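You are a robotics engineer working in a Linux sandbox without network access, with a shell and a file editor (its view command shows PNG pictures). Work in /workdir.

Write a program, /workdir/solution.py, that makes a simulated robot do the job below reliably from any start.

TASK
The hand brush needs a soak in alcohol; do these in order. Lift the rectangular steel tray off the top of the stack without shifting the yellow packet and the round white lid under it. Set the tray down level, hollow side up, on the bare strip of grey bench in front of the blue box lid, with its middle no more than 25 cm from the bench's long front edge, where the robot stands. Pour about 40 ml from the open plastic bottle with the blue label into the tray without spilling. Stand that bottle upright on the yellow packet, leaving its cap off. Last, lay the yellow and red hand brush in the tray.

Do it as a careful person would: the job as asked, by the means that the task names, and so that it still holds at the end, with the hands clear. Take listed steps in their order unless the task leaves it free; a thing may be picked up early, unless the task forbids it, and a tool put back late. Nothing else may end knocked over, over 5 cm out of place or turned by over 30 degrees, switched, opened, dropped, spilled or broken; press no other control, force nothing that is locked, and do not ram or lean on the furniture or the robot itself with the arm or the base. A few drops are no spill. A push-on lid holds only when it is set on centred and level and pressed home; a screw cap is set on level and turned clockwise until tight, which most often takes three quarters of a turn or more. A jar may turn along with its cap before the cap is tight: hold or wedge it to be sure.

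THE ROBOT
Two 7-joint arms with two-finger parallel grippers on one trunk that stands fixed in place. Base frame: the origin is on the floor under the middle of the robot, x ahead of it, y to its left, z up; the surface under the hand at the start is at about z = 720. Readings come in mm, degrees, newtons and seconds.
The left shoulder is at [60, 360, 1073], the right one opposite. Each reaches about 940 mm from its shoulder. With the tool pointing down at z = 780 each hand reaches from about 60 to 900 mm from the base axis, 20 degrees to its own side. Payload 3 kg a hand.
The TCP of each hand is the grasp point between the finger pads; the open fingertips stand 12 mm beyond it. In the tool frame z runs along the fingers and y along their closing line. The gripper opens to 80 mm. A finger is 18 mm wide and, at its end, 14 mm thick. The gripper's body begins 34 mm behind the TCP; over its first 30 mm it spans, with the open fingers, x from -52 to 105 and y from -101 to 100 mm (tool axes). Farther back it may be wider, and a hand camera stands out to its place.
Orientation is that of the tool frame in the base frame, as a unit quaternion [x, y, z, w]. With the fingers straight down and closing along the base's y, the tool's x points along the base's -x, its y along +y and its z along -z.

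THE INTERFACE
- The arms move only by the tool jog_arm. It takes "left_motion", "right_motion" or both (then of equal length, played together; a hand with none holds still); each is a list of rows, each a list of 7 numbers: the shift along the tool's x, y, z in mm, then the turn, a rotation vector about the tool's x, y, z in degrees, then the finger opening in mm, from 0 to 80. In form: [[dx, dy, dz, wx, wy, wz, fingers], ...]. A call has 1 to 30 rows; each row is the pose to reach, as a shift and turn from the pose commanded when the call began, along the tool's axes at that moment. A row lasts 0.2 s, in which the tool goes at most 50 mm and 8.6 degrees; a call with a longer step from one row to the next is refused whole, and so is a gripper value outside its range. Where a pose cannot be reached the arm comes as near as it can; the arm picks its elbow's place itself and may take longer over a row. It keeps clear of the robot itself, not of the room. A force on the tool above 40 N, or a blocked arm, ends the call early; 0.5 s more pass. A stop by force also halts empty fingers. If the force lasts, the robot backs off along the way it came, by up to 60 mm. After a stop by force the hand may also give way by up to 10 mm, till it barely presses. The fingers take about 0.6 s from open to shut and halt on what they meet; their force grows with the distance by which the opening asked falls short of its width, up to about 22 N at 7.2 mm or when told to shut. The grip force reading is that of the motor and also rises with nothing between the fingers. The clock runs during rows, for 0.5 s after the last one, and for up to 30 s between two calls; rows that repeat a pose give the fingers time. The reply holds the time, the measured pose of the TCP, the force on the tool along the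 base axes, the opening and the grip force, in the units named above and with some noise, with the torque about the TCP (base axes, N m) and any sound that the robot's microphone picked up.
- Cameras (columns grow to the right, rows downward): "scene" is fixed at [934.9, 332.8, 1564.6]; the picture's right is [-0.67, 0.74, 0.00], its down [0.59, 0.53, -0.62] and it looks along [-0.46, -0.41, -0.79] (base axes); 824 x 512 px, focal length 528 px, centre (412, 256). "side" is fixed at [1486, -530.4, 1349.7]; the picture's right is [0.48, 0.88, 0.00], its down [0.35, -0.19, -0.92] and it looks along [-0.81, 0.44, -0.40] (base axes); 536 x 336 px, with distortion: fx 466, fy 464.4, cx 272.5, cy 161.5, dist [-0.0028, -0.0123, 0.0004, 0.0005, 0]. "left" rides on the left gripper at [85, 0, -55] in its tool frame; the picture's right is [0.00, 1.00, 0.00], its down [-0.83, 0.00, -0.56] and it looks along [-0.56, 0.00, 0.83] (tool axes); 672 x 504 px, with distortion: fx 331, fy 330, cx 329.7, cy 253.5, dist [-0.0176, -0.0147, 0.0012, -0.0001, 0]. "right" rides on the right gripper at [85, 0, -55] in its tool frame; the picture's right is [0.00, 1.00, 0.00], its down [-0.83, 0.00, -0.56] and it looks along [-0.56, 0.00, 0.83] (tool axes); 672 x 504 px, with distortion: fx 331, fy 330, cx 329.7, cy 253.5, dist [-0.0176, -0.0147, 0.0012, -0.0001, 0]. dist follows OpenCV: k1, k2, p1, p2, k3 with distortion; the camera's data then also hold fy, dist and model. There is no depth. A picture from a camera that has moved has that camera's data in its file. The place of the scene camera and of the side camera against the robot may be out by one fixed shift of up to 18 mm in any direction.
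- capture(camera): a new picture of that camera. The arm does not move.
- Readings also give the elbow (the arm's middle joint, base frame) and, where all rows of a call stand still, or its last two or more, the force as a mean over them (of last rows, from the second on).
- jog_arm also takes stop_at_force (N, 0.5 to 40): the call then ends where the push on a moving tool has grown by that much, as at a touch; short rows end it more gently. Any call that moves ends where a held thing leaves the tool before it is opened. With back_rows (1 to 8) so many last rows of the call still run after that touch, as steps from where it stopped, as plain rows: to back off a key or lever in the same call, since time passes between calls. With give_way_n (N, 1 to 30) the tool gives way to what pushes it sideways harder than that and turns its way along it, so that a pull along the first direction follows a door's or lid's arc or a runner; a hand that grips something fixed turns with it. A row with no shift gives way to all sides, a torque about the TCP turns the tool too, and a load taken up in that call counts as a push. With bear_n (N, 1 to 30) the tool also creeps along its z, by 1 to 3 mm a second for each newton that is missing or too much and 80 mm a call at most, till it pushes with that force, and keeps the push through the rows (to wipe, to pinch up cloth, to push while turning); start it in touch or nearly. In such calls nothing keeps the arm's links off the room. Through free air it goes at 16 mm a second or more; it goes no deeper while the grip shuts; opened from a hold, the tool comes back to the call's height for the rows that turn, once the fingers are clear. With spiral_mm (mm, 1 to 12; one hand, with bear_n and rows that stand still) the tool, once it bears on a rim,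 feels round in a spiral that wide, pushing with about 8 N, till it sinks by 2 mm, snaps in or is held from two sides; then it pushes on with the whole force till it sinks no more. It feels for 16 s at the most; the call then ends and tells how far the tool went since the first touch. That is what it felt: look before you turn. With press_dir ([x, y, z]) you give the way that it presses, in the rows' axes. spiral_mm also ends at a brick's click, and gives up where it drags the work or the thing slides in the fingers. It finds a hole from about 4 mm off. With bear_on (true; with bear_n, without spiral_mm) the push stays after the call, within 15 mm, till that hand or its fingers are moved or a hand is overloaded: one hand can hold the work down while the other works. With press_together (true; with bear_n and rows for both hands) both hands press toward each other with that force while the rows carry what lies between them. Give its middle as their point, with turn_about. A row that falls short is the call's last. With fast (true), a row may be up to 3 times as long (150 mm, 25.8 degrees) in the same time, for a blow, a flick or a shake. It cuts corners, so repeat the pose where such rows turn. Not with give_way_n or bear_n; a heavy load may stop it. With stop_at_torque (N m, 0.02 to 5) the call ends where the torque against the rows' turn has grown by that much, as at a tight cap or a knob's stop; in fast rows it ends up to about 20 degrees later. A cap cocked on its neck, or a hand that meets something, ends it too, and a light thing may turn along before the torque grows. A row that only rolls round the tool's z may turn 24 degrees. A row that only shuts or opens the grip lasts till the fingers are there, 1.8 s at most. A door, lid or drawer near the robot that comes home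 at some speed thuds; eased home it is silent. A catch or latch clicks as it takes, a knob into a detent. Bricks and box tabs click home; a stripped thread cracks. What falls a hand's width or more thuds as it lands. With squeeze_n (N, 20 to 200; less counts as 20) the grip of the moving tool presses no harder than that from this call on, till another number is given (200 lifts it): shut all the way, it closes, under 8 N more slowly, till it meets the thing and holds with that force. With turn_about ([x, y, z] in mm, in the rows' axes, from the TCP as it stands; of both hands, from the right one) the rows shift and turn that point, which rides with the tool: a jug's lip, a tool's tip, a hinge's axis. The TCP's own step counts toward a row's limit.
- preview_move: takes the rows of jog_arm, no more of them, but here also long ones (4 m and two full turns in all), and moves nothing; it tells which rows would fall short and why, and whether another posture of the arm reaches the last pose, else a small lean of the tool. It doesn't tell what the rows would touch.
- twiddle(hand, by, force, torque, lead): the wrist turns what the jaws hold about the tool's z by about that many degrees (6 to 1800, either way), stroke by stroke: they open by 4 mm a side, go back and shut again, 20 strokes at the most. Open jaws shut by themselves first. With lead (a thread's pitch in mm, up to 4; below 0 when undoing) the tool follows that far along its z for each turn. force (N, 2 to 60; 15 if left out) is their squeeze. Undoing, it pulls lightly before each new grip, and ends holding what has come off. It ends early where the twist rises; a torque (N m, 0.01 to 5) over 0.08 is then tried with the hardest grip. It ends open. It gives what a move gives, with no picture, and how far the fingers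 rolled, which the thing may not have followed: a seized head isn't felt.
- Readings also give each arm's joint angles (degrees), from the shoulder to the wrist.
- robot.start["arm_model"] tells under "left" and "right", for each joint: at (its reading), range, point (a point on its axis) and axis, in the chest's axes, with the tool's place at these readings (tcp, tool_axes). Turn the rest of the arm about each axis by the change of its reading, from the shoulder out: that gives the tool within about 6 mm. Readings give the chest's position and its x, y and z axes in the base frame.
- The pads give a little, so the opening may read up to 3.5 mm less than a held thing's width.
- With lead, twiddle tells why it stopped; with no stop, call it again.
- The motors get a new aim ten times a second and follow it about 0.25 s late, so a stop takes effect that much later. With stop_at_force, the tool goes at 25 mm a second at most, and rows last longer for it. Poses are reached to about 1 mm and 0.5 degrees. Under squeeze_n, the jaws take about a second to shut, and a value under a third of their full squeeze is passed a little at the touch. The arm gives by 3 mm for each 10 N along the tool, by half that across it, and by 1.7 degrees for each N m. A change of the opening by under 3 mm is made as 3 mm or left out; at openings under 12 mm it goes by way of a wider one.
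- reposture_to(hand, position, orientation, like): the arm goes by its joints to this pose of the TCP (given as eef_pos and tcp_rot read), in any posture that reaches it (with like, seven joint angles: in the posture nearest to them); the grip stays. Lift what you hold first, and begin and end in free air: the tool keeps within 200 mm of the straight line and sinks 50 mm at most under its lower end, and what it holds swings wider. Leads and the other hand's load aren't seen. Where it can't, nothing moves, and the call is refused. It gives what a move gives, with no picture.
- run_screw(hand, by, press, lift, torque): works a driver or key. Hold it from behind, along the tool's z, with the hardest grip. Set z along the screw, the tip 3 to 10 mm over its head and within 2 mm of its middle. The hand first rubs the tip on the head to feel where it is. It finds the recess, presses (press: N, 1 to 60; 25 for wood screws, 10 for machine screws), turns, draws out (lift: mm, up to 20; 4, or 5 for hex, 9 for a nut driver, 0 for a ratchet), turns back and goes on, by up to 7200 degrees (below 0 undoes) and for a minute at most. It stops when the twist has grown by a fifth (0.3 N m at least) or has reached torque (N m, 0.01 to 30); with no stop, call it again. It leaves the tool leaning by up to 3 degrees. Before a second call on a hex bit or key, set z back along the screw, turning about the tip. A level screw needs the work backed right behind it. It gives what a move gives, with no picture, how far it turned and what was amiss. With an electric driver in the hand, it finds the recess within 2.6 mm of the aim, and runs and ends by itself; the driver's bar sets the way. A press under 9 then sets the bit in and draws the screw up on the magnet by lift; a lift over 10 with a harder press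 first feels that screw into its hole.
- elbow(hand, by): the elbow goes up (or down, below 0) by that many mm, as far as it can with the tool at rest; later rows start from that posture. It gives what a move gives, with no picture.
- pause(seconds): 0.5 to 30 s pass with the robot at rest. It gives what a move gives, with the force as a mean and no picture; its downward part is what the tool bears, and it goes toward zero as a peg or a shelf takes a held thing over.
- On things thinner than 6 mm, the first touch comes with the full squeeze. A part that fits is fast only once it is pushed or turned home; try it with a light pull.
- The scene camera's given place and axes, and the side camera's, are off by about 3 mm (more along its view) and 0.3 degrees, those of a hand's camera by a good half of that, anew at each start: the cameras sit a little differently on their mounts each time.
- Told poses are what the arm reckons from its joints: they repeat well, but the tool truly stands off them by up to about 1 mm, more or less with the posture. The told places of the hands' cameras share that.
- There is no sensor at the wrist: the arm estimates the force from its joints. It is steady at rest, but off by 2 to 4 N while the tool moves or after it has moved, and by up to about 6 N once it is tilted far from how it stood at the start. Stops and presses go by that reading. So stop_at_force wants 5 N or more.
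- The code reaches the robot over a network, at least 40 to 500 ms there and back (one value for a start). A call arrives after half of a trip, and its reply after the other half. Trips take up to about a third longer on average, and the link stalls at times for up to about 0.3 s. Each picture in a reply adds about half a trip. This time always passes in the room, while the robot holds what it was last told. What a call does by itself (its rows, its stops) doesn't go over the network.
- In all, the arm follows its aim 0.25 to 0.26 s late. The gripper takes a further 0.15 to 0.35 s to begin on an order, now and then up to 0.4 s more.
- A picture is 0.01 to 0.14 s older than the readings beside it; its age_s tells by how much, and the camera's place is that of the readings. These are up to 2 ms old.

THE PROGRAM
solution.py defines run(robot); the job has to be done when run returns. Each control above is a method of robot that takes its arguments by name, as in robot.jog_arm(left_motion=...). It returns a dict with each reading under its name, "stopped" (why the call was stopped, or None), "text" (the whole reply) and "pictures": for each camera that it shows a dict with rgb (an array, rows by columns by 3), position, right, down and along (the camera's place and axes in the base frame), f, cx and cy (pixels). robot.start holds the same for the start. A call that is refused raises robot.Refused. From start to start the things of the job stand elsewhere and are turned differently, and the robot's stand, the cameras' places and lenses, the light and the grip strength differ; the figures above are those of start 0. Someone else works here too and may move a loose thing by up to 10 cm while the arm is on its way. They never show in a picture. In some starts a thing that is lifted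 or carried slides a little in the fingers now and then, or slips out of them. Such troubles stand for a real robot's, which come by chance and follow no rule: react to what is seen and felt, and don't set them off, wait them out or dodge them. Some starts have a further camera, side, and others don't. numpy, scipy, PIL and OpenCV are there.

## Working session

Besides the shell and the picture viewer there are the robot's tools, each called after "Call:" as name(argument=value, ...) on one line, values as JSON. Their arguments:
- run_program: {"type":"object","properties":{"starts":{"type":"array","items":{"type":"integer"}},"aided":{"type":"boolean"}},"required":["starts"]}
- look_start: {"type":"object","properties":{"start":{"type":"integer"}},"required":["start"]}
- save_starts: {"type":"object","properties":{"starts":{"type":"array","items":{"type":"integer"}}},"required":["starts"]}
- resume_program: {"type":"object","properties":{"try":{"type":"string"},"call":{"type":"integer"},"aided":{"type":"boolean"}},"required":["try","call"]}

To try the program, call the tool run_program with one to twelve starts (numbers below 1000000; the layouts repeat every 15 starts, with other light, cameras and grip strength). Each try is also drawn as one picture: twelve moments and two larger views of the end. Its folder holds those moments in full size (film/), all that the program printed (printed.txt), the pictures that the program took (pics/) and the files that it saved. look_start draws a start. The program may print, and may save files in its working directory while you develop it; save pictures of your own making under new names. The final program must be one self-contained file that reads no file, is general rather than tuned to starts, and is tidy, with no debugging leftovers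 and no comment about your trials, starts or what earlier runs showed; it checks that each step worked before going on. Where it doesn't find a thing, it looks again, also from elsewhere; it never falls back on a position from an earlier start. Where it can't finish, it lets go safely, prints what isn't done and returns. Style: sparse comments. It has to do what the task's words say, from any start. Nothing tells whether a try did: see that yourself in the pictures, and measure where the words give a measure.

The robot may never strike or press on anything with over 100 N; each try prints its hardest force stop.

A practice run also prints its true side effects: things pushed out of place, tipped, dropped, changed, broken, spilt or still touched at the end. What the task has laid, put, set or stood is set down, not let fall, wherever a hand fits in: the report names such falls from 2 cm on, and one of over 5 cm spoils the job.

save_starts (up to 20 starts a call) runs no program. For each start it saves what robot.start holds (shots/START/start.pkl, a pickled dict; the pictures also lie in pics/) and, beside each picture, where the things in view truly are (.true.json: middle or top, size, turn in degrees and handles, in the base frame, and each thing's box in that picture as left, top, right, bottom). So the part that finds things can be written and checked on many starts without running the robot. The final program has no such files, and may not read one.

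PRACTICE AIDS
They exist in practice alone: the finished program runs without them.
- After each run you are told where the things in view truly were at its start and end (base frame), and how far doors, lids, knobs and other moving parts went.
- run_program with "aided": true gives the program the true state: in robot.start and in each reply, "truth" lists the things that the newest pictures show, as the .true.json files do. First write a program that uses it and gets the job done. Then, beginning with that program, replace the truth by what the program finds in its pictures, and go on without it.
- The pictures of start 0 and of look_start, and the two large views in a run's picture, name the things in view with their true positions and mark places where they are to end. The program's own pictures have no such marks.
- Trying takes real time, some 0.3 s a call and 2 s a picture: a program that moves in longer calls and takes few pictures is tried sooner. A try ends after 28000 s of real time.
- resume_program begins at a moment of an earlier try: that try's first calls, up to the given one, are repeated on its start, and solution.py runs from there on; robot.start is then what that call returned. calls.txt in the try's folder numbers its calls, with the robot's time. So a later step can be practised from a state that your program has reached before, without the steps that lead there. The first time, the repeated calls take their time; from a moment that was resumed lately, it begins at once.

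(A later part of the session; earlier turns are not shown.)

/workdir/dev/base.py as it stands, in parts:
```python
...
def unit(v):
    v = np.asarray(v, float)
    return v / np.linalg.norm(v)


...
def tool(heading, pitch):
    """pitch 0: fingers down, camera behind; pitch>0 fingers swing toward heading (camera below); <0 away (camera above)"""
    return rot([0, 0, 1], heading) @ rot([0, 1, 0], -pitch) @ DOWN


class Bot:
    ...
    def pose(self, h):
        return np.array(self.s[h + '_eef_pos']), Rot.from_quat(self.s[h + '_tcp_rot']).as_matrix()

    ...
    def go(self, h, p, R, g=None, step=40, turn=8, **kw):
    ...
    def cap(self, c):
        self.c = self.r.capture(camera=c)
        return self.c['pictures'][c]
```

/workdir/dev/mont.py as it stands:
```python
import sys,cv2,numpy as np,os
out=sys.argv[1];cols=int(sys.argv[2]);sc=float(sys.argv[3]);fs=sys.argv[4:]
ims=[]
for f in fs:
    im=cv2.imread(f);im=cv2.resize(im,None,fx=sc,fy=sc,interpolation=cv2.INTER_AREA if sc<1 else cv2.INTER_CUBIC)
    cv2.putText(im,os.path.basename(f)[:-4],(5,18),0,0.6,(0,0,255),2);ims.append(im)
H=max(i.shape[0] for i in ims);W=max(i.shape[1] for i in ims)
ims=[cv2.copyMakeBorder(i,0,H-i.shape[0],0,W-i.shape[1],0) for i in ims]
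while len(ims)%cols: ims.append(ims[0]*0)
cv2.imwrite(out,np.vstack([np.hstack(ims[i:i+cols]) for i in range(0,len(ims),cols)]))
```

View /workdir/v/m.png

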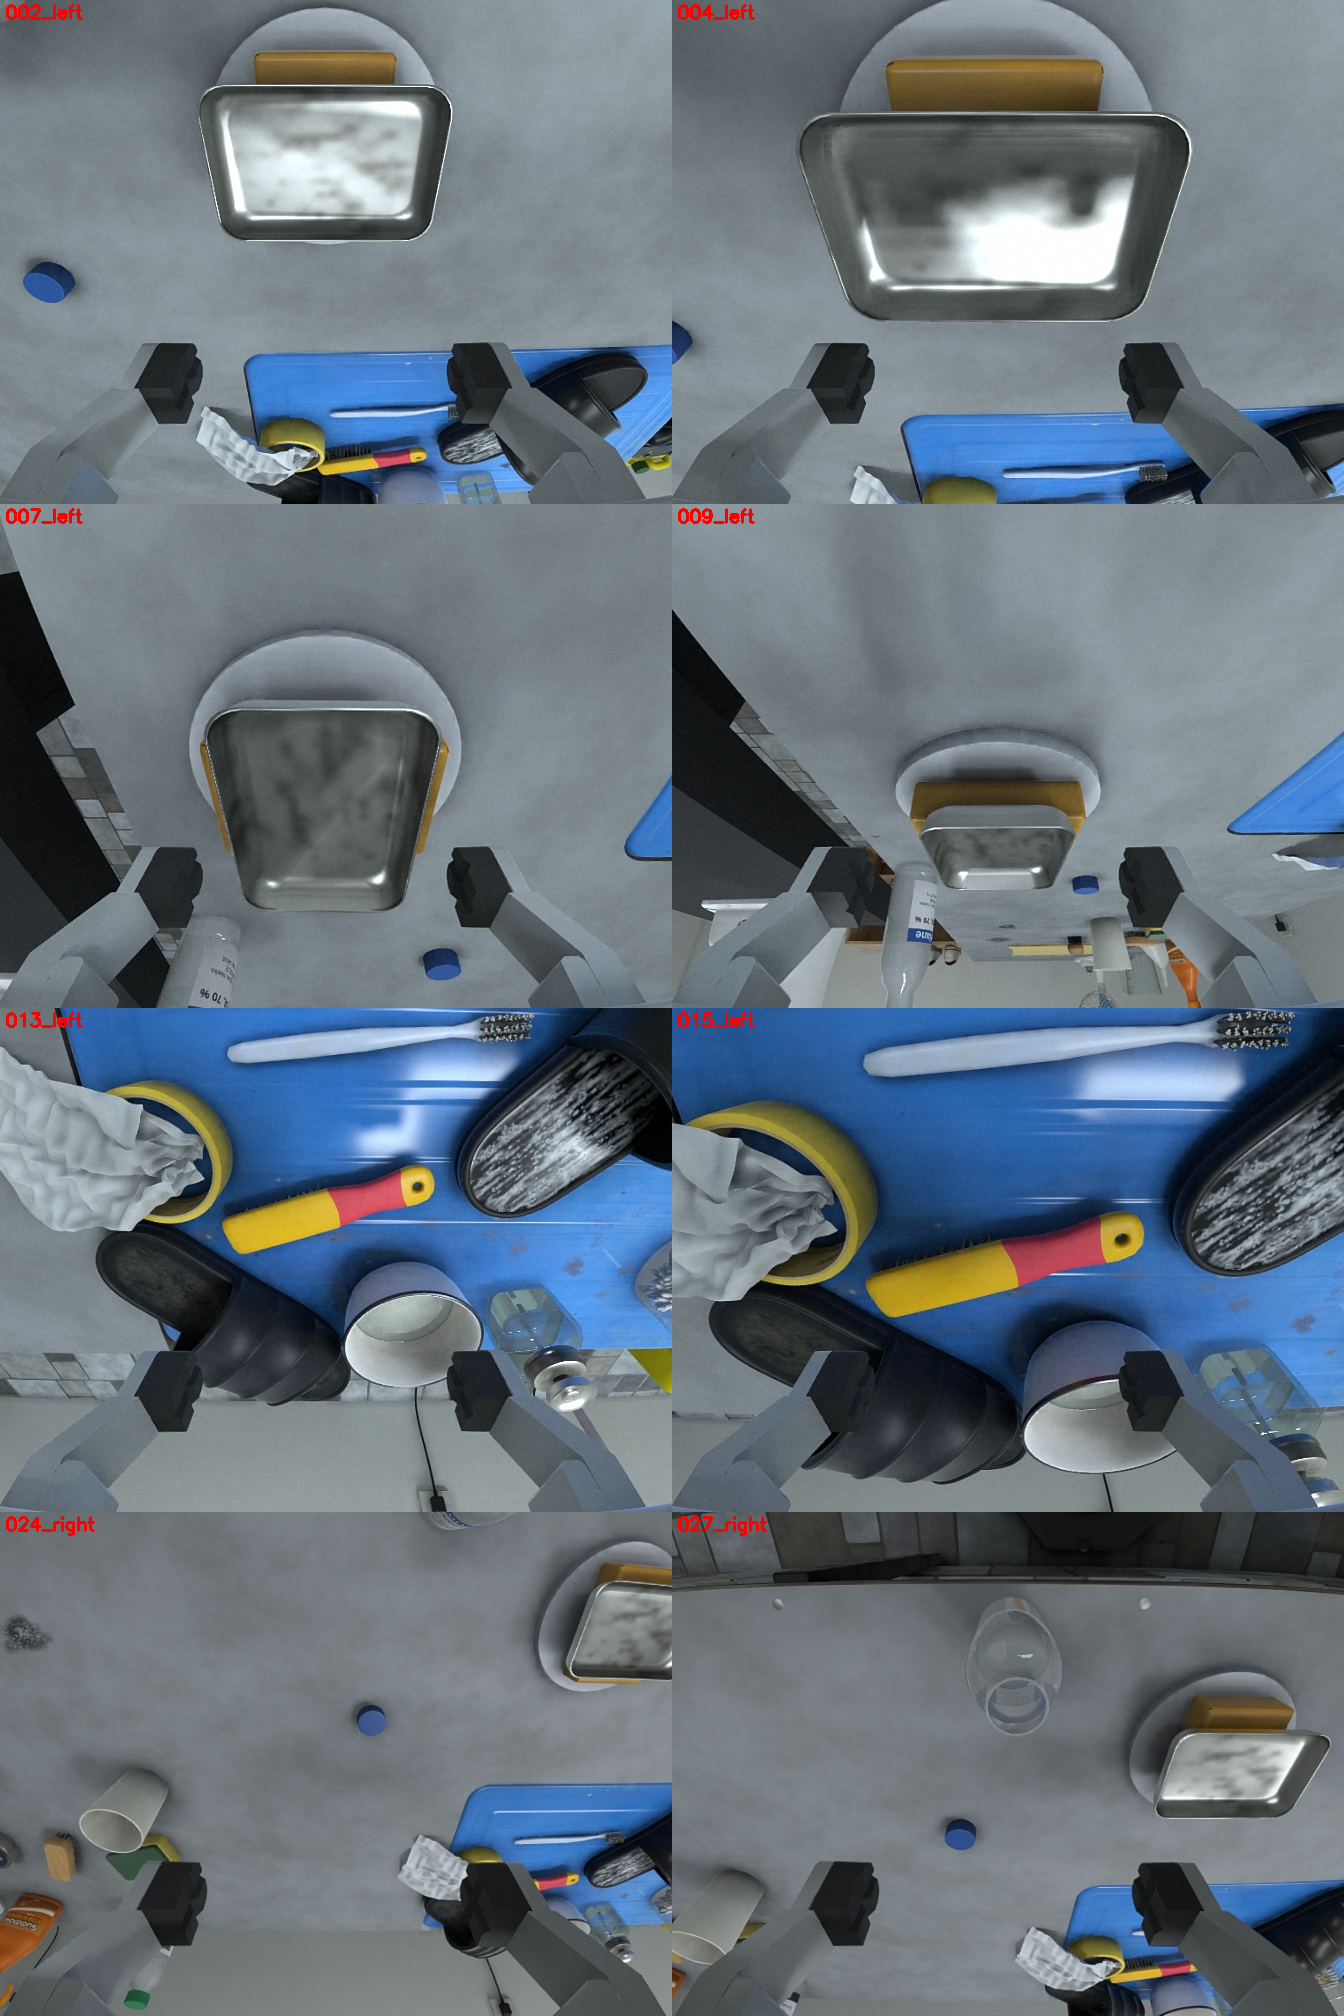

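```bash
cd /workdir; cat > dev/kin.py <<'EOF'


def axis_rot(a, t):
    x, y, z = a
    K = np.array([[0, -z, y], [z, 0, -x], [-y, x, 0]])
    return np.eye(3) + math.sin(t) * K + (1 - math.cos(t)) * K @ K


class Chain:
    def __init__(self, start, hand):
        m = start['arm_model'][hand]
        C, o = np.array(start['chest axes']).T, np.array(start['chest position'])
        self.at = np.array(m['at'])
        self.lo, self.hi = np.array(m['range']).T
        self.pts = np.array(m['point']) @ C.T + o
        self.axes = np.array([unit(C @ a) for a in m['axis']])
        self.tcp = C @ m['tcp'] + o
        self.R = Rot.from_matrix(C @ np.array(m['tool_axes']).T).as_matrix()

    def fk(self, q):
        R, t = np.eye(3), np.zeros(3)
        pts, axes = [], []
        for p, a, d in zip(self.pts, self.axes, np.radians(q - self.at)):
            pts.append(R @ p + t)
            axes.append(R @ a)
            S = axis_rot(a, d)
            t = t + R @ (p - S @ p)
            R = R @ S
        return R @ self.tcp + t, R @ self.R, np.array(pts), np.array(axes)

    def ik(self, p, R, q, rest=None, n=60):
        q = np.array(q, float)
        mid, half = (self.lo + self.hi) / 2, (self.hi - self.lo) / 2
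        for k in range(n):
            tp, tR, pts, axes = self.fk(q)
            e = np.r_[(p - tp) / 300, Rot.from_matrix(R @ tR.T).as_rotvec()]
            J = np.vstack([np.cross(axes, tp - pts).T / 300, axes.T])
            Ji = J.T @ np.linalg.inv(J @ J.T + 1e-3 * np.eye(6))
            dq = Ji @ e
            if k < n - 10 and rest is not None:
                u = (q - mid) / half
                dq += (np.eye(7) - Ji @ J) @ (0.2 * np.radians(rest - q) - 0.3 * u ** 9)
            elif np.abs(e).max() < 1e-3:
                break
            dq *= min(1, 0.3 / np.abs(dq).max())
            q = np.clip(q + np.degrees(dq), self.lo, self.hi)
        return q, np.abs(e).max() < 5e-3
EOF
cat > /tmp/t1.py <<'EOF'
exec(open('dev/base.py').read());exec(open('dev/kin.py').read())
import pickle
np.set_printoptions(precision=0,suppress=True,linewidth=200)
st=pickle.load(open('shots/0/start.pkl','rb'))
ch=Chain(st,'right')
print(ch.fk(np.array([21.0, -38.8, 16.3, 172.8, 13.9, 45.7, 24.2]))[:2])
rng=np.random.default_rng(0)
def side(h,pitch=0): return tool(h+180,-90+pitch)
print(side(90))
for p in [(275,-195),(287,-350),(483,-346),(504,-39),(386,-75),(380,0),(380,130)]:
  for h in (20,45,70,90,110,135):
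    best=[]
    for k in range(12):
        q0=rng.uniform(ch.lo,ch.hi)*0.5; q0[3]=130; q0[1]=abs(q0[1])
        q,ok=ch.ik(np.array([*p,790]),side(h),q0,rest=np.array([0,20,0,130,0,60,-45]))
        if ok:
            pts=ch.fk(q)[2]
            m=np.minimum(q-ch.lo,ch.hi-q).min()
            if pts[4][2]>790: best.append((m,q,pts[4],pts[3]))
    best.sort(key=lambda t:-t[0])
    print(p,h,*(best[0] if best else ['none']))
EOF
python3 /tmp/t1.py
```

```text
(array([ 300., -200.,  952.]), array([[-1.,  0.,  0.],
       [ 0.,  1., -0.],
       [-0., -0., -1.]]))
[[ 0.  1.  0.]
 [ 0. -0.  1.]
 [ 1.  0. -0.]]
(275, -195) 20 7.132873991228678 [-61.  79.  12. 167. 105.  96. -66.] [ 108. -342.  825.] [ 232. -636. 1053.]
(275, -195) 45 6.459153102604148 [-48.  57.  16. 168. 103.  85. -45.] [ 172. -385.  852.] [ 283. -573. 1179.]
(275, -195) 70 11.091789610972654 [-30.  43.  11. 163.  92.  83. -26.] [ 240. -403.  869.] [ 307. -482. 1248.]
(275, -195) 90 17.463331061017016 [-21.  39.   9. 157.  77.  81. -14.] [ 296. -402.  875.] [ 310. -444. 1266.]
(275, -195) 110 25.09645616235514 [-14.  39.   7. 149.  62.  82.  -4.] [ 352. -387.  878.] [ 316. -414. 1268.]
(275, -195) 135 35.563163277107776 [ -5.  41.   6. 138.  45.  88.   4.] [ 417. -345.  878.] [ 328. -373. 1259.]
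(287, -350) 20 5.988106723764304 [-60.  50.  -3. 168.  95.  97. -38.] [ 111. -472.  859.] [ 206. -617. 1212.]
(287, -350) 45 12.0101295911725 [-46.  42.  -7. 162.  82.  92. -24.] [ 166. -522.  870.] [ 241. -563. 1254.]
(287, -350) 70 20.353923067183075 [-36.  39.  -9. 154.  66.  90. -14.] [ 236. -552.  875.] [ 264. -526. 1266.]
(287, -350) 90 27.688895055528207 [-29.  39.  -9. 146.  54.  91.  -8.] [ 299. -557.  877.] [ 284. -500. 1265.]
(287, -350) 110 34.9487871397007 [-22.  41.  -8. 139.  42.  94.  -4.] [ 363. -543.  878.] [ 305. -470. 1259.]
(287, -350) 135 42.86545072222722 [-11.  43.  -8. 131.  28.  98.  -2.] [ 435. -494.  878.] [ 328. -424. 1249.]
(483, -346) 20 20.145280946836493 [-51.  44.  24. 154. 129.  86. -22.] [ 300. -448.  871.] [ 257. -553. 1247.]
(483, -346) 45 28.675241079146048 [-39.  40.  11. 145. 105.  84.  -6.] [ 343. -499.  877.] [ 275. -514. 1264.]
(483, -346) 70 40.86064895625404 [-34.  42.   6. 133.  80.  87.   5.] [ 404. -538.  878.] [ 291. -505. 1252.]
(483, -346) 90 52.479015262427055 [-30.  46.   4. 122.  63.  93.  12.] [ 464. -553.  876.] [ 310. -496. 1233.]
(483, -346) 110 47.75832381992288 [-24.  51.   2. 109.  49. 102.  16.] [ 531. -549.  875.] [ 334. -478. 1207.]
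(483, -346) 135 40.69570838361503 [-15.  58.  -0.  92.  34. 115.  15.] [ 613. -509.  875.] [ 362. -440. 1169.]
(504, -39) 20 12.937177136584353 [-40.  86.  51. 138. 149.  85. -62.] [ 336. -183.  831.] [ 347. -513. 1044.]
(504, -39) 45 23.39409634963465 [-29.  61.  44. 137. 141.  70. -33.] [ 392. -219.  864.] [ 355. -455. 1176.]
(504, -39) 70 43.7092277573407 [-19.  51.  34. 130. 115.  65.  -7.] [ 444. -238.  877.] [ 349. -409. 1217.]
(504, -39) 90 47.48133189223284 [-15.  52.  29. 122.  91.  67.   9.] [ 490. -246.  877.] [ 353. -395. 1213.]
(504, -39) 110 44.284745003942454 [-10.  55.  24. 111.  69.  76.  22.] [ 543. -245.  871.] [ 363. -376. 1194.]
(504, -39) 135 36.58527610552769 [-1. 62. 19. 91. 50. 95. 32.] [ 617. -219.  864.] [ 377. -340. 1151.]
(386, -75) 20 19.92951036111407 [  60.   38.    1.  154. -139.  100.    8.] [ 187. -134.  877.] [ 191. -134. 1270.]
(386, -75) 45 20.575805080585923 [ -51.  -76.  138.  153. -132.   77.   57.] [ 187. -169.  838.] [-100.  -75. 1089.]
(386, -75) 70 25.480646048258023 [-23.  47.  31. 149. 115.  74. -19.] [ 342. -279.  873.] [ 334. -427. 1237.]
(386, -75) 90 32.685596686862624 [-16.  44.  25. 141.  94.  73.  -4.] [ 392. -282.  878.] [ 333. -400. 1248.]
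(386, -75) 110 42.05689198730414 [-10.  45.  21. 132.  73.  77.   9.] [ 444. -274.  877.] [ 340. -380. 1240.]
(386, -75) 135 49.26388608920881 [ -2.  50.  16. 117.  52.  88.  19.] [ 512. -241.  873.] [ 353. -344. 1217.]
(380, 0) 20 28.60060269112367 [  61.   39.    5.  145. -135.   95.    1.] [185. -69. 878.] [ 182. -127. 1267.]
(380, 0) 45 26.50329945342888 [ -49.  -72.  133.  146. -135.   69.   49.] [186. -99. 848.] [-101.  -79. 1114.]
(380, 0) 70 30.300791800935514 [-19.  53.  39. 144. 124.  69. -24.] [ 343. -207.  870.] [ 353. -404. 1210.]
(380, 0) 90 36.52505775753002 [-12.  49.  33. 137. 103.  67.  -6.] [ 389. -207.  877.] [ 346. -374. 1230.]
(380, 0) 110 45.14595867540851 [ -7.  49.  28. 129.  80.  70.   9.] [ 438. -199.  877.] [ 348. -354. 1226.]
(380, 0) 135 46.29829141610888 [  2.  53.  22. 114.  57.  83.  22.] [ 503. -170.  872.] [ 357. -319. 1204.]
(380, 130) 20 34.44839812243359 [  67.   45.    5.  126. -130.   87.  -10.] [191.  45. 877.] [ 164.  -99. 1241.]
(380, 130) 45 13.66340138094509 [-16.  85.  54. 132. 150.  78. -60.] [287. -70. 834.] [ 385. -382. 1052.]
(380, 130) 70 26.84973577868371 [ -7.  63.  46. 129. 137.  62. -30.] [351. -80. 866.] [ 373. -336. 1163.]
(380, 130) 90 40.910993863685434 [ -2.  58.  41. 124. 114.  57.  -8.] [393. -77. 877.] [ 363. -316. 1187.]
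(380, 130) 110 40.88386060758306 [  1.  58.  37. 116.  87.  59.  12.] [434. -71. 876.] [ 362. -303. 1184.]
(380, 130) 135 37.59870560922059 [  9.  61.  30. 101.  61.  75.  30.] [495. -47. 866.] [ 361. -268. 1162.]
```

```bash
cd /workdir; cat > dev/ex2.py <<'EOF'

def side(h, pitch=0):
    return tool(h + 180, -90 + pitch)


def look_at(cam, target):
    """tool pose that puts the camera at cam looking at target, camera on top"""
    d = unit(np.asarray(target, float) - cam)
    h = math.degrees(math.atan2(d[1], d[0]))
    dip = -math.degrees(math.asin(d[2]))
    R = side(h, dip - 34.3)
    return np.asarray(cam, float) - R @ [85, 0, -55], R


def run(robot):
    b = Bot(robot)
    T = {t['name']: t for t in robot.start['truth']}
    tray = np.array(T['steel dish for used swabs']['centre'])
    bot = np.array(T['alcohol refill bottle']['centre'])
    # right camera watches
    R = tool(-90, 0)
    g = tray + [-43, 0, 9]
    R = tool(-90, 0)
    b.go('left', g + [0, 0, 120], R, g=30)
    b.cap('left')
    b.go('left', g + [0, 0, 25], R, g=30)
    b.cap('left')
    b.go('left', g, R, step=10)
    b.cap('left')
    b.go('left', g, R, g=0)
    robot.pause(seconds=0.5)
    b.cap('left')
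    b.go('left', g + [0, 0, 40], R, step=10)
    b.cap('left'); b.cap('scene'); b.cap('side')
    g2 = g + [0, 220, -42]
    b.go('left', g2 + [0, 0, 80], R, step=25)
    b.cap('left')
    b.go('left', g2 + [0, 0, 15], R, step=15)
    b.go('left', g2 + [0, 0, -10], R, step=2, stop_at_force=5)
    b.cap('left')
    p, _ = b.pose('left')
    b.go('left', p, R, g=25)
    b.go('left', p + [0, 0, 150], R)
    b.cap('left')
    print([t for t in b.c['truth'] if 'dish' in t['name']])
    b.go('left', [450, 400, 1000], R)
    H = 105
    u = np.array([math.cos(math.radians(H)), math.sin(math.radians(H)), 0])
    Rs = side(H, 15)
    gp = np.array([bot[0], bot[1], 720 + 88]) - 3 * u
    b.go('right', gp - 150 * u + [0, 0, 170], Rs)
    b.cap('right')
    b.go('right', gp - 150 * u + [0, 0, 60], Rs)
    b.cap('right')
    b.go('right', gp - 150 * u + [0, 0, 0], Rs, step=15)
    b.cap('right')
    b.go('right', gp - 70 * u + [0, 0, 0], Rs, step=15)
    b.cap('right')
    b.go('right', gp, Rs, step=10)
    b.cap('right'); b.cap('scene'); b.cap('side')
    b.go('right', gp, Rs, g=0)
    robot.pause(seconds=0.5)
    b.cap('right')
    b.go('right', gp + [0, 0, 80], Rs, step=15)
    b.cap('right')
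    print([t for t in b.c['truth'] if 'bottle' in t['name']])
EOF
cat dev/base.py dev/ex2.py > solution.py
```

```text
(no output)
```

Call:
run_program(starts=[2], aided=true)

```text
start 2: the program ran to its end; ended at 41 s after 39 calls; force stops 0; side effects: alcohol bottle is still touched; picture: runs/004_start2/film.png
truly, at the start (base frame, mm): steel dish for used swabs middle [430.0, 50.0, 771.0], turned -90.0 degrees; bench front top [428.0, 220.0, 720.0], turned -90.0 degrees; alcohol refill bottle middle [393.0, -254.0, 795.0], turned 8.0 degrees; yellow taped packet middle [430.0, 50.0, 747.0], turned -90.0 degrees; yellow hand brush middle [870.0, 112.0, 732.0], turned -73.0 degrees; blue screw cap middle [550.0, -200.0, 728.0], turned -90.0 degrees; white pail lid middle [430.0, 50.0, 726.0], turned -90.0 degrees; cream brush cup middle [660.0, -520.0, 768.0], turned -90.0 degrees; white wipe middle [825.0, -41.0, 750.0], its own corners [[820.0, 37.0, 747.0], [758.0, -105.0, 721.0], [872.0, -129.0, 720.0], [844.0, 31.0, 744.0]], 58% lying open
truly, at the end (base frame, mm): steel dish for used swabs middle [430.0, 269.0, 729.0], turned -90.0 degrees; bench front top [428.0, 220.0, 720.0], turned -90.0 degrees; alcohol refill bottle middle [393.0, -254.0, 875.0], turned 9.0 degrees; yellow taped packet middle [430.0, 50.0, 747.0], turned -90.0 degrees; yellow hand brush middle [870.0, 112.0, 732.0], turned -73.0 degrees; blue screw cap middle [550.0, -200.0, 728.0], turned -90.0 degrees; white pail lid middle [430.0, 50.0, 726.0], turned -90.0 degrees; cream brush cup middle [660.0, -520.0, 768.0], turned -90.0 degrees; black right sandal middle [766.0, 309.0, 760.0], turned 136.0 degrees
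] -> [386.5, 50.9, 817.8] None [28.0, 14.6, 13.8, 146.0, -8.9, 20.9, -40.4] [0.4, -0.6, -2.3] [0.11, 0.14, 0.16] 2.3 []
left go [387. 270. 818.] -> [386.5, 270.0, 817.8] None [6.9, 2.4, 8.0, 166.5, -1.9, 11.0, -73.0] [-1.3, -0.4, -0.2] [0.12, -0.12, 0.04] 2.3 []
left go [387. 270. 753.] -> [387.3, 269.4, 753.9] None [14.1, 18.6, -1.3, 162.9, -10.9, -2.0, -66.0] [-0.5, 0.5, 2.7] [0.06, -0.04, 0.14] 2.4 []
left go [387. 270. 728.] -> [387.4, 269.7, 740.1] stopped in row 10 (left hand): the force on the tool changed by as much as was asked; the commanded pose now lies on the row's line, as far along as the tool got [15.5, 22.2, -2.8, 162.1, -11.0, -5.4, -66.1] [-0.4, 0.1, 4.2] [0.15, -0.36, -0.01] 3.8 []
left go [387. 270. 740.] -> [386.8, 269.7, 738.4] None [12.4, 22.1, -0.1, 161.1, -11.5, -2.0, -66.3] [-0.3, 0.9, 1.0] [-0.08, -0.01, 0.14] 24.6 []
left go [387. 270. 890.] -> [387.2, 269.4, 889.1] None [3.2, -14.7, 14.3, 166.9, 8.0, 27.5, -80.2] [0.2, 0.8, -0.3] [0.02, 0.19, 0.04] 24.6 []
[{'name': 'steel dish for used swabs', 'centre': [430.0, 269.0, 729.0], 'size': [130.0, 90.0, 18.0], 'yaw': -90.0, 'tilt': 0, 'foot_top_z': [720.0, 738.0]}]
left go [ 450  400 1000] -> [451.2, 398.6, 1001.6] None [-6.5, -21.5, 1.0, 152.3, 0.0, 49.3, -95.7] [-0.2, 1.2, 0.3] [-0.13, -0.02, 0.03] 24.6 []
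right go [ 433. -402.  978.] -> [432.3, -400.8, 978.3] None [-14.4, 12.4, -16.5, 130.9, 45.7, 104.0, 23.9] [3.6, 0.9, 0.5] [-0.14, 0.01, 0.17] 80.0 []
right go [ 433. -402.  868.] -> [432.8, -402.6, 867.5] None [-15.2, 28.3, -14.3, 127.3, 47.2, 97.4, 13.6] [3.3, -0.2, 1.1] [-0.19, -0.01, 0.23] 80.0 []
right go [ 433. -402.  808.] -> [432.4, -402.2, 808.3] None [-15.8, 36.8, -12.9, 124.6, 49.4, 93.3, 9.8] [3.5, 0.6, 0.3] [-0.05, 0.11, 0.07] 80.0 []
right go [ 412. -325.  808.] -> [411.5, -324.6, 807.2] None [-10.9, 32.2, -8.8, 134.3, 55.5, 86.5, 9.2] [2.2, -1.6, -0.1] [0.04, -0.15, 0.0] 80.0 []
right go [ 394. -257.  808.] -> [394.3, -256.3, 807.9] None [-6.8, 29.1, -4.0, 140.9, 63.4, 81.1, 8.0] [4.2, 0.5, 1.2] [-0.11, -0.02, 0.24] 80.0 []
right go [ 394. -257.  808.] -> [393.8, -257.2, 808.3] None [-6.8, 29.1, -4.1, 140.7, 62.8, 81.3, 8.8] [3.3, 0.0, 1.7] [-0.2, -0.11, 0.2] 53.0 []
right go [ 394. -257.  888.] -> [393.3, -257.4, 887.9] None [-7.0, 14.5, -5.0, 146.3, 60.5, 85.3, 16.7] [3.3, -0.9, -1.9] [0.15, -0.01, 0.0] 53.0 []
[{'name': 'alcohol refill bottle', 'centre': [393.0, -254.0, 875.0], 'size': [54.0, 53.0, 150.0], 'yaw': 9.0, 'tilt': 0, 'foot_top_z': [800.0, 950.0]}]
```

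```bash
cd /workdir; head -5 runs/004_start2/printed.txt; ls runs/004_start2/pics/*.png | xargs -n1 basename | tr '\n' ' '; f=($(ls runs/004_start2/pics/*_right.png | grep -v 000_)); python3 dev/mont.py v/m.png 2 1 ${f[@]:0:6};  f=($(ls runs/004_start2/pics/*_left.png | grep -v 000_)); python3 dev/mont.py v/m2.png 3 0.7 ${f[@]:1:6}
```

```text
left go [387.  50. 900.] -> [386.3, 50.1, 899.7] None [27.9, 1.0, 15.6, 146.7, -0.8, 32.5, -45.8] [0.3, 1.5, 0.7] [-0.12, 0.19, 0.12] 29.8 []
left go [387.  50. 805.] -> [387.3, 49.4, 805.3] None [29.5, 16.8, 12.0, 145.9, -10.5, 17.8, -38.8] [-0.4, -0.2, 0.4] [0.07, 0.09, 0.15] 29.8 []
left go [387.  50. 780.] -> [387.4, 49.6, 779.9] None [31.9, 21.2, 9.1, 144.8, -13.9, 14.7, -36.3] [-1.2, -0.2, 0.6] [0.23, -0.01, 0.17] 29.8 []
left go [387.  50. 780.] -> [387.1, 50.0, 781.8] None [31.8, 20.8, 9.1, 145.3, -13.9, 14.0, -36.4] [-0.1, 0.7, 2.6] [0.11, -0.19, 0.15] 4.1 []
left go [387.  50. 820.] -> [386.5, 50.9, 817.8] None [28.0, 14.6, 13.8, 146.0, -8.9, 20.9, -40.4] [0.4, -0.6, -2.3] [0.11, 0.14, 0.16] 2.3 []
000_left.png 000_right.png 000_scene.png 000_side.png 002_left.png 004_left.png 007_left.png 010_left.png 012_left.png 013_scene.png 014_side.png 016_left.png 020_left.png 023_left.png 027_right.png 029_right.png 032_right.png 034_right.png 036_right.png 037_scene.png 038_side.png 041_right.png 044_right.png 
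```

View /workdir/v/m.png

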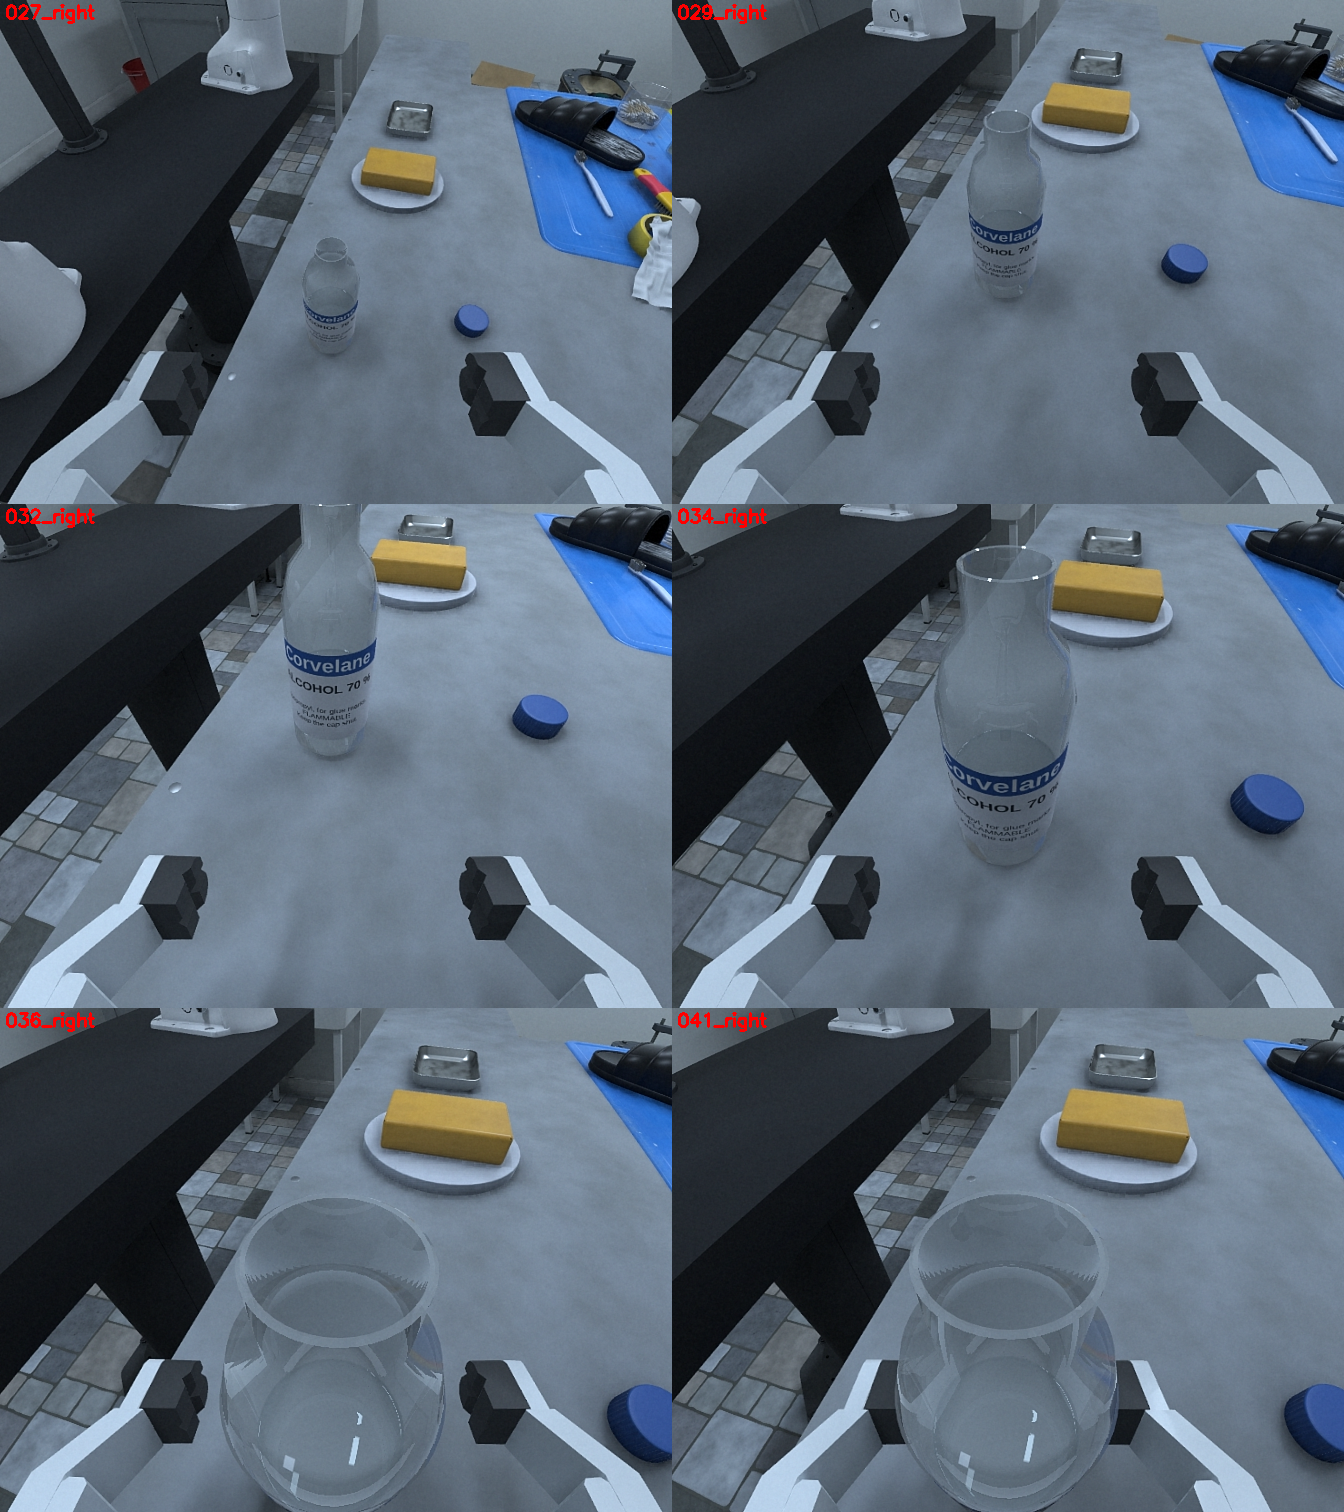

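View /workdir/v/m2.png

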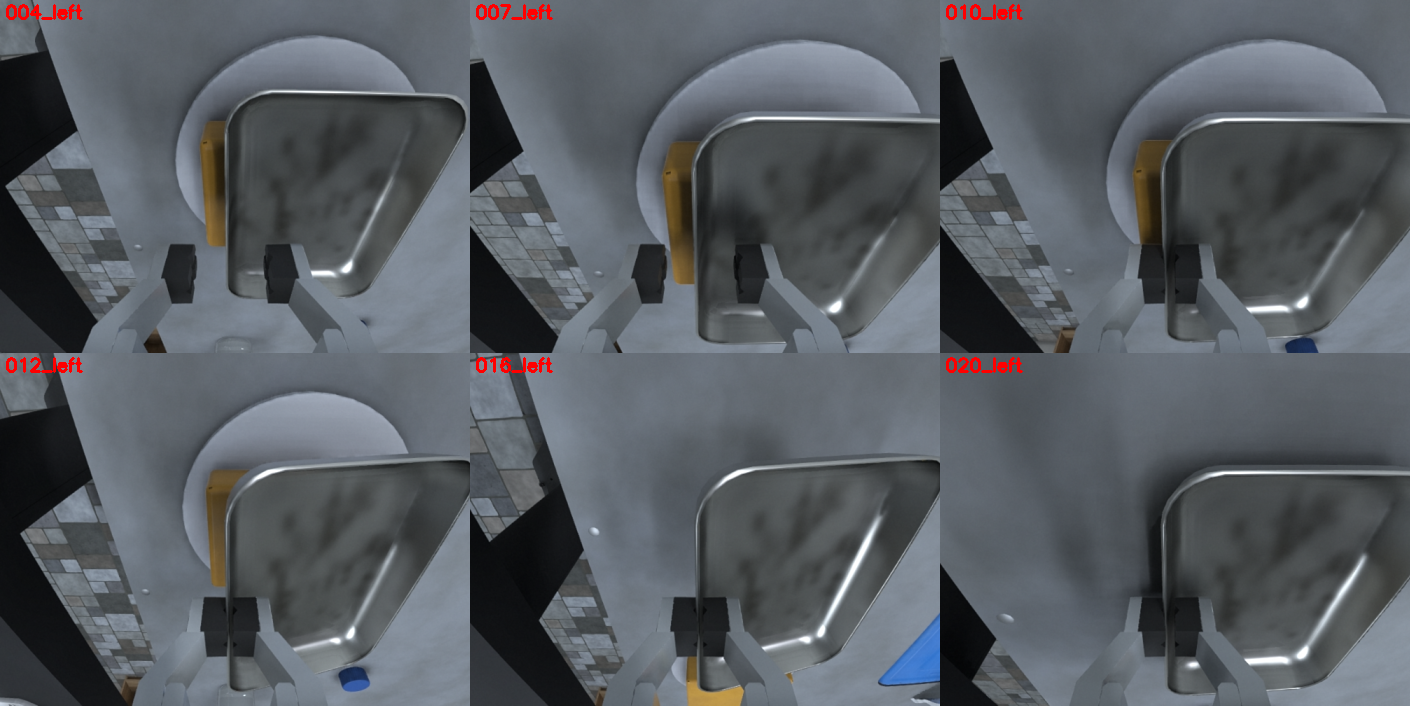

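```bash
cd /workdir; cat > dev/enh.py <<'EOF'
import cv2,numpy as np
def enh(im,box,z=3,gain=4):
    x0,y0,x1,y1=box
    c=im[y0:y1,x0:x1].astype(np.float32)
    g=c.mean(2);m=np.median(g)
    c=cv2.resize(c,None,fx=z,fy=z,interpolation=cv2.INTER_CUBIC)
    return np.clip((c.mean(2,keepdims=True)-m)*gain+128+(c-c.mean(2,keepdims=True)),0,255).astype(np.uint8)
EOF
python3 - <<'EOF'
exec(open('/workdir/dev/enh.py').read())
P='/workdir/runs/004_start2/pics/'
a=enh(cv2.imread(P+'032_right.png'),(260,0,400,340),3)
b=enh(cv2.imread(P+'034_right.png'),(245,30,425,370),3)
c=enh(cv2.imread(P+'041_right.png'),(210,164,460,504),3)
cv2.imwrite('/workdir/v/m.png',np.hstack([a,b,c]))
EOF
```

```text
(no output)
```

View /workdir/v/m.png

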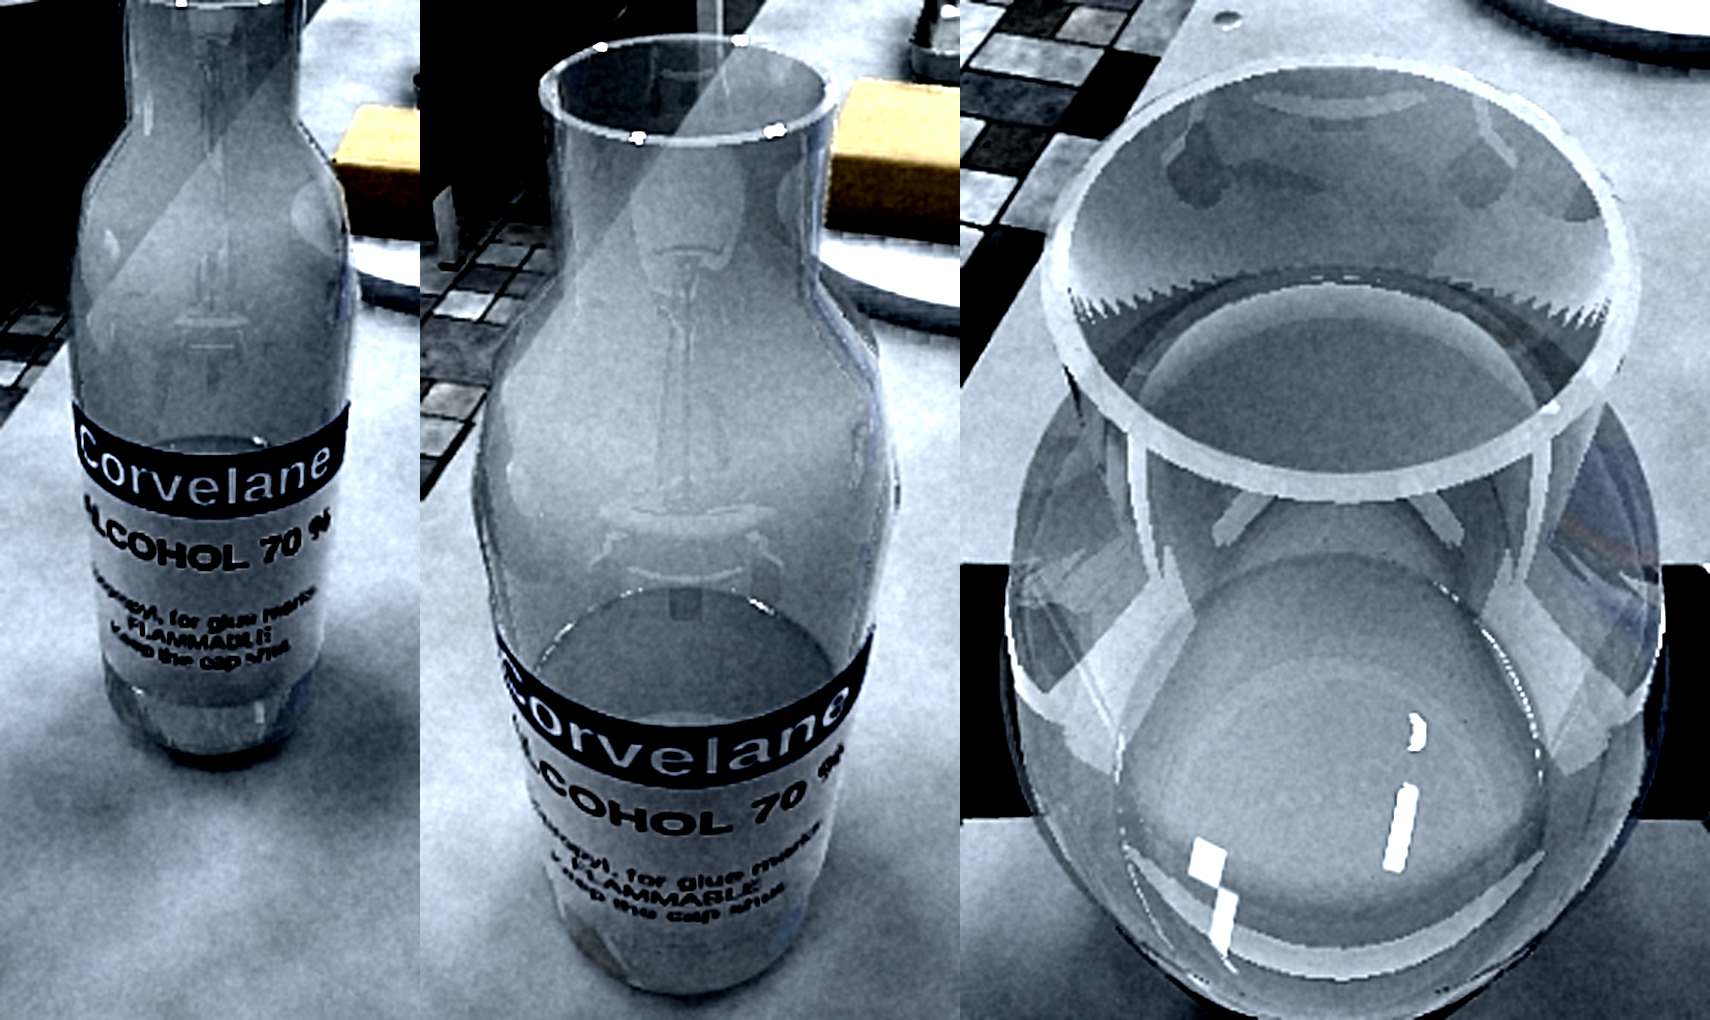

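```bash
cd /workdir; cat > dev/cam.py <<'EOF'


class View:
    def __init__(self, pic):
        self.rgb = np.ascontiguousarray(pic['rgb'])
        self.h, self.w = self.rgb.shape[:2]
        self.pos = np.array(pic['position'], float)
        self.axes = np.array([pic['right'], pic['down'], pic['along']], float)
        self.f = np.array([pic['f'], pic.get('fy', pic['f'])], float)
        self.c = np.array([pic['cx'], pic['cy']], float)
        self.dist = np.array(pic.get('dist', np.zeros(5)), float)

    def project(self, pts):
        q = (np.asarray(pts, float) - self.pos) @ self.axes.T
        z = np.maximum(q[..., 2], 1e-3)
        x, y = np.clip(q[..., 0] / z, -1.6, 1.6), np.clip(q[..., 1] / z, -1.6, 1.6)
        k1, k2, p1, p2, k3 = self.dist
        r2 = x * x + y * y
        g = 1 + r2 * (k1 + r2 * (k2 + r2 * k3))
        u = x * g + 2 * p1 * x * y + p2 * (r2 + 2 * x * x)
        v = y * g + p1 * (r2 + 2 * y * y) + 2 * p2 * x * y
        return np.stack([u, v], -1) * self.f + self.c

    def rays(self, uv):
        K = np.array([[self.f[0], 0, self.c[0]], [0, self.f[1], self.c[1]], [0, 0, 1]])
        n = cv2.undistortPoints(np.asarray(uv, float).reshape(-1, 1, 2), K, self.dist).reshape(-1, 2)
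        return np.c_[n, np.ones(len(n))] @ self.axes

    def on_plane(self, uv, z):
        d = self.rays(uv)
        return self.pos + d * ((z - self.pos[2]) / d[:, 2])[:, None]
EOF
cat > dev/tools.py <<'EOF'
import json,glob,pickle,os,sys
for _f in ('base','kin','cam','enh'): exec(open(f'/workdir/dev/{_f}.py').read())
def loadpic(f):
    d=json.load(open(f[:-4]+'.json'));d['rgb']=cv2.imread(f)[:,:,::-1];return d
def load(f): return View(loadpic(f))
np.set_printoptions(precision=1,suppress=True,linewidth=200)
EOF
python3 - <<'EOF'
exec(open('/workdir/dev/tools.py').read())
P='/workdir/runs/004_start2/pics/'
# unwrap: sample in (lateral radius, height) coordinates of the silhouette
out=[]
for f in ('032_right','034_right','029_right'):
    v=load(P+f+'.png');c=np.array([393,-254.])
    d=c-v.pos[:2];D=np.linalg.norm(d);d/=D;l=np.array([-d[1],d[0]])
    z,r=np.meshgrid(np.arange(160,-10,-0.2),np.arange(-35,35,0.2),indexing='ij')
    for mode in (0,1):
        if mode==0: pts=np.dstack([c[0]+r*l[0],c[1]+r*l[1],720+z])
        else:
            a=np.radians(r*2.5);R=25.5
            pts=np.dstack([c[0]+R*(np.sin(a)*l[0]+np.cos(a)*d[0]),c[1]+R*(np.sin(a)*l[1]+np.cos(a)*d[1]),720+z])
        uv=v.project(pts).astype(np.float32)
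        im=cv2.remap(v.rgb[:,:,::-1].copy(),uv[...,0],uv[...,1],cv2.INTER_CUBIC)
        im=enh(im,(0,0,9999,9999),1,3)
        for h in range(0,160,10): cv2.line(im,(0,(160-h)*5),(12,(160-h)*5),(0,0,255),1);cv2.putText(im,str(h),(12,(160-h)*5+4),0,0.4,(0,0,255),1)
        for x in range(-30,31,5): cv2.line(im,(175+x*5,0),(175+x*5,12),(0,0,255),1)
        if mode==0 or f!='029_right': out.append(im)
cv2.imwrite('/workdir/v/m.png',np.hstack(out))
EOF
```

```text
(no output)
```

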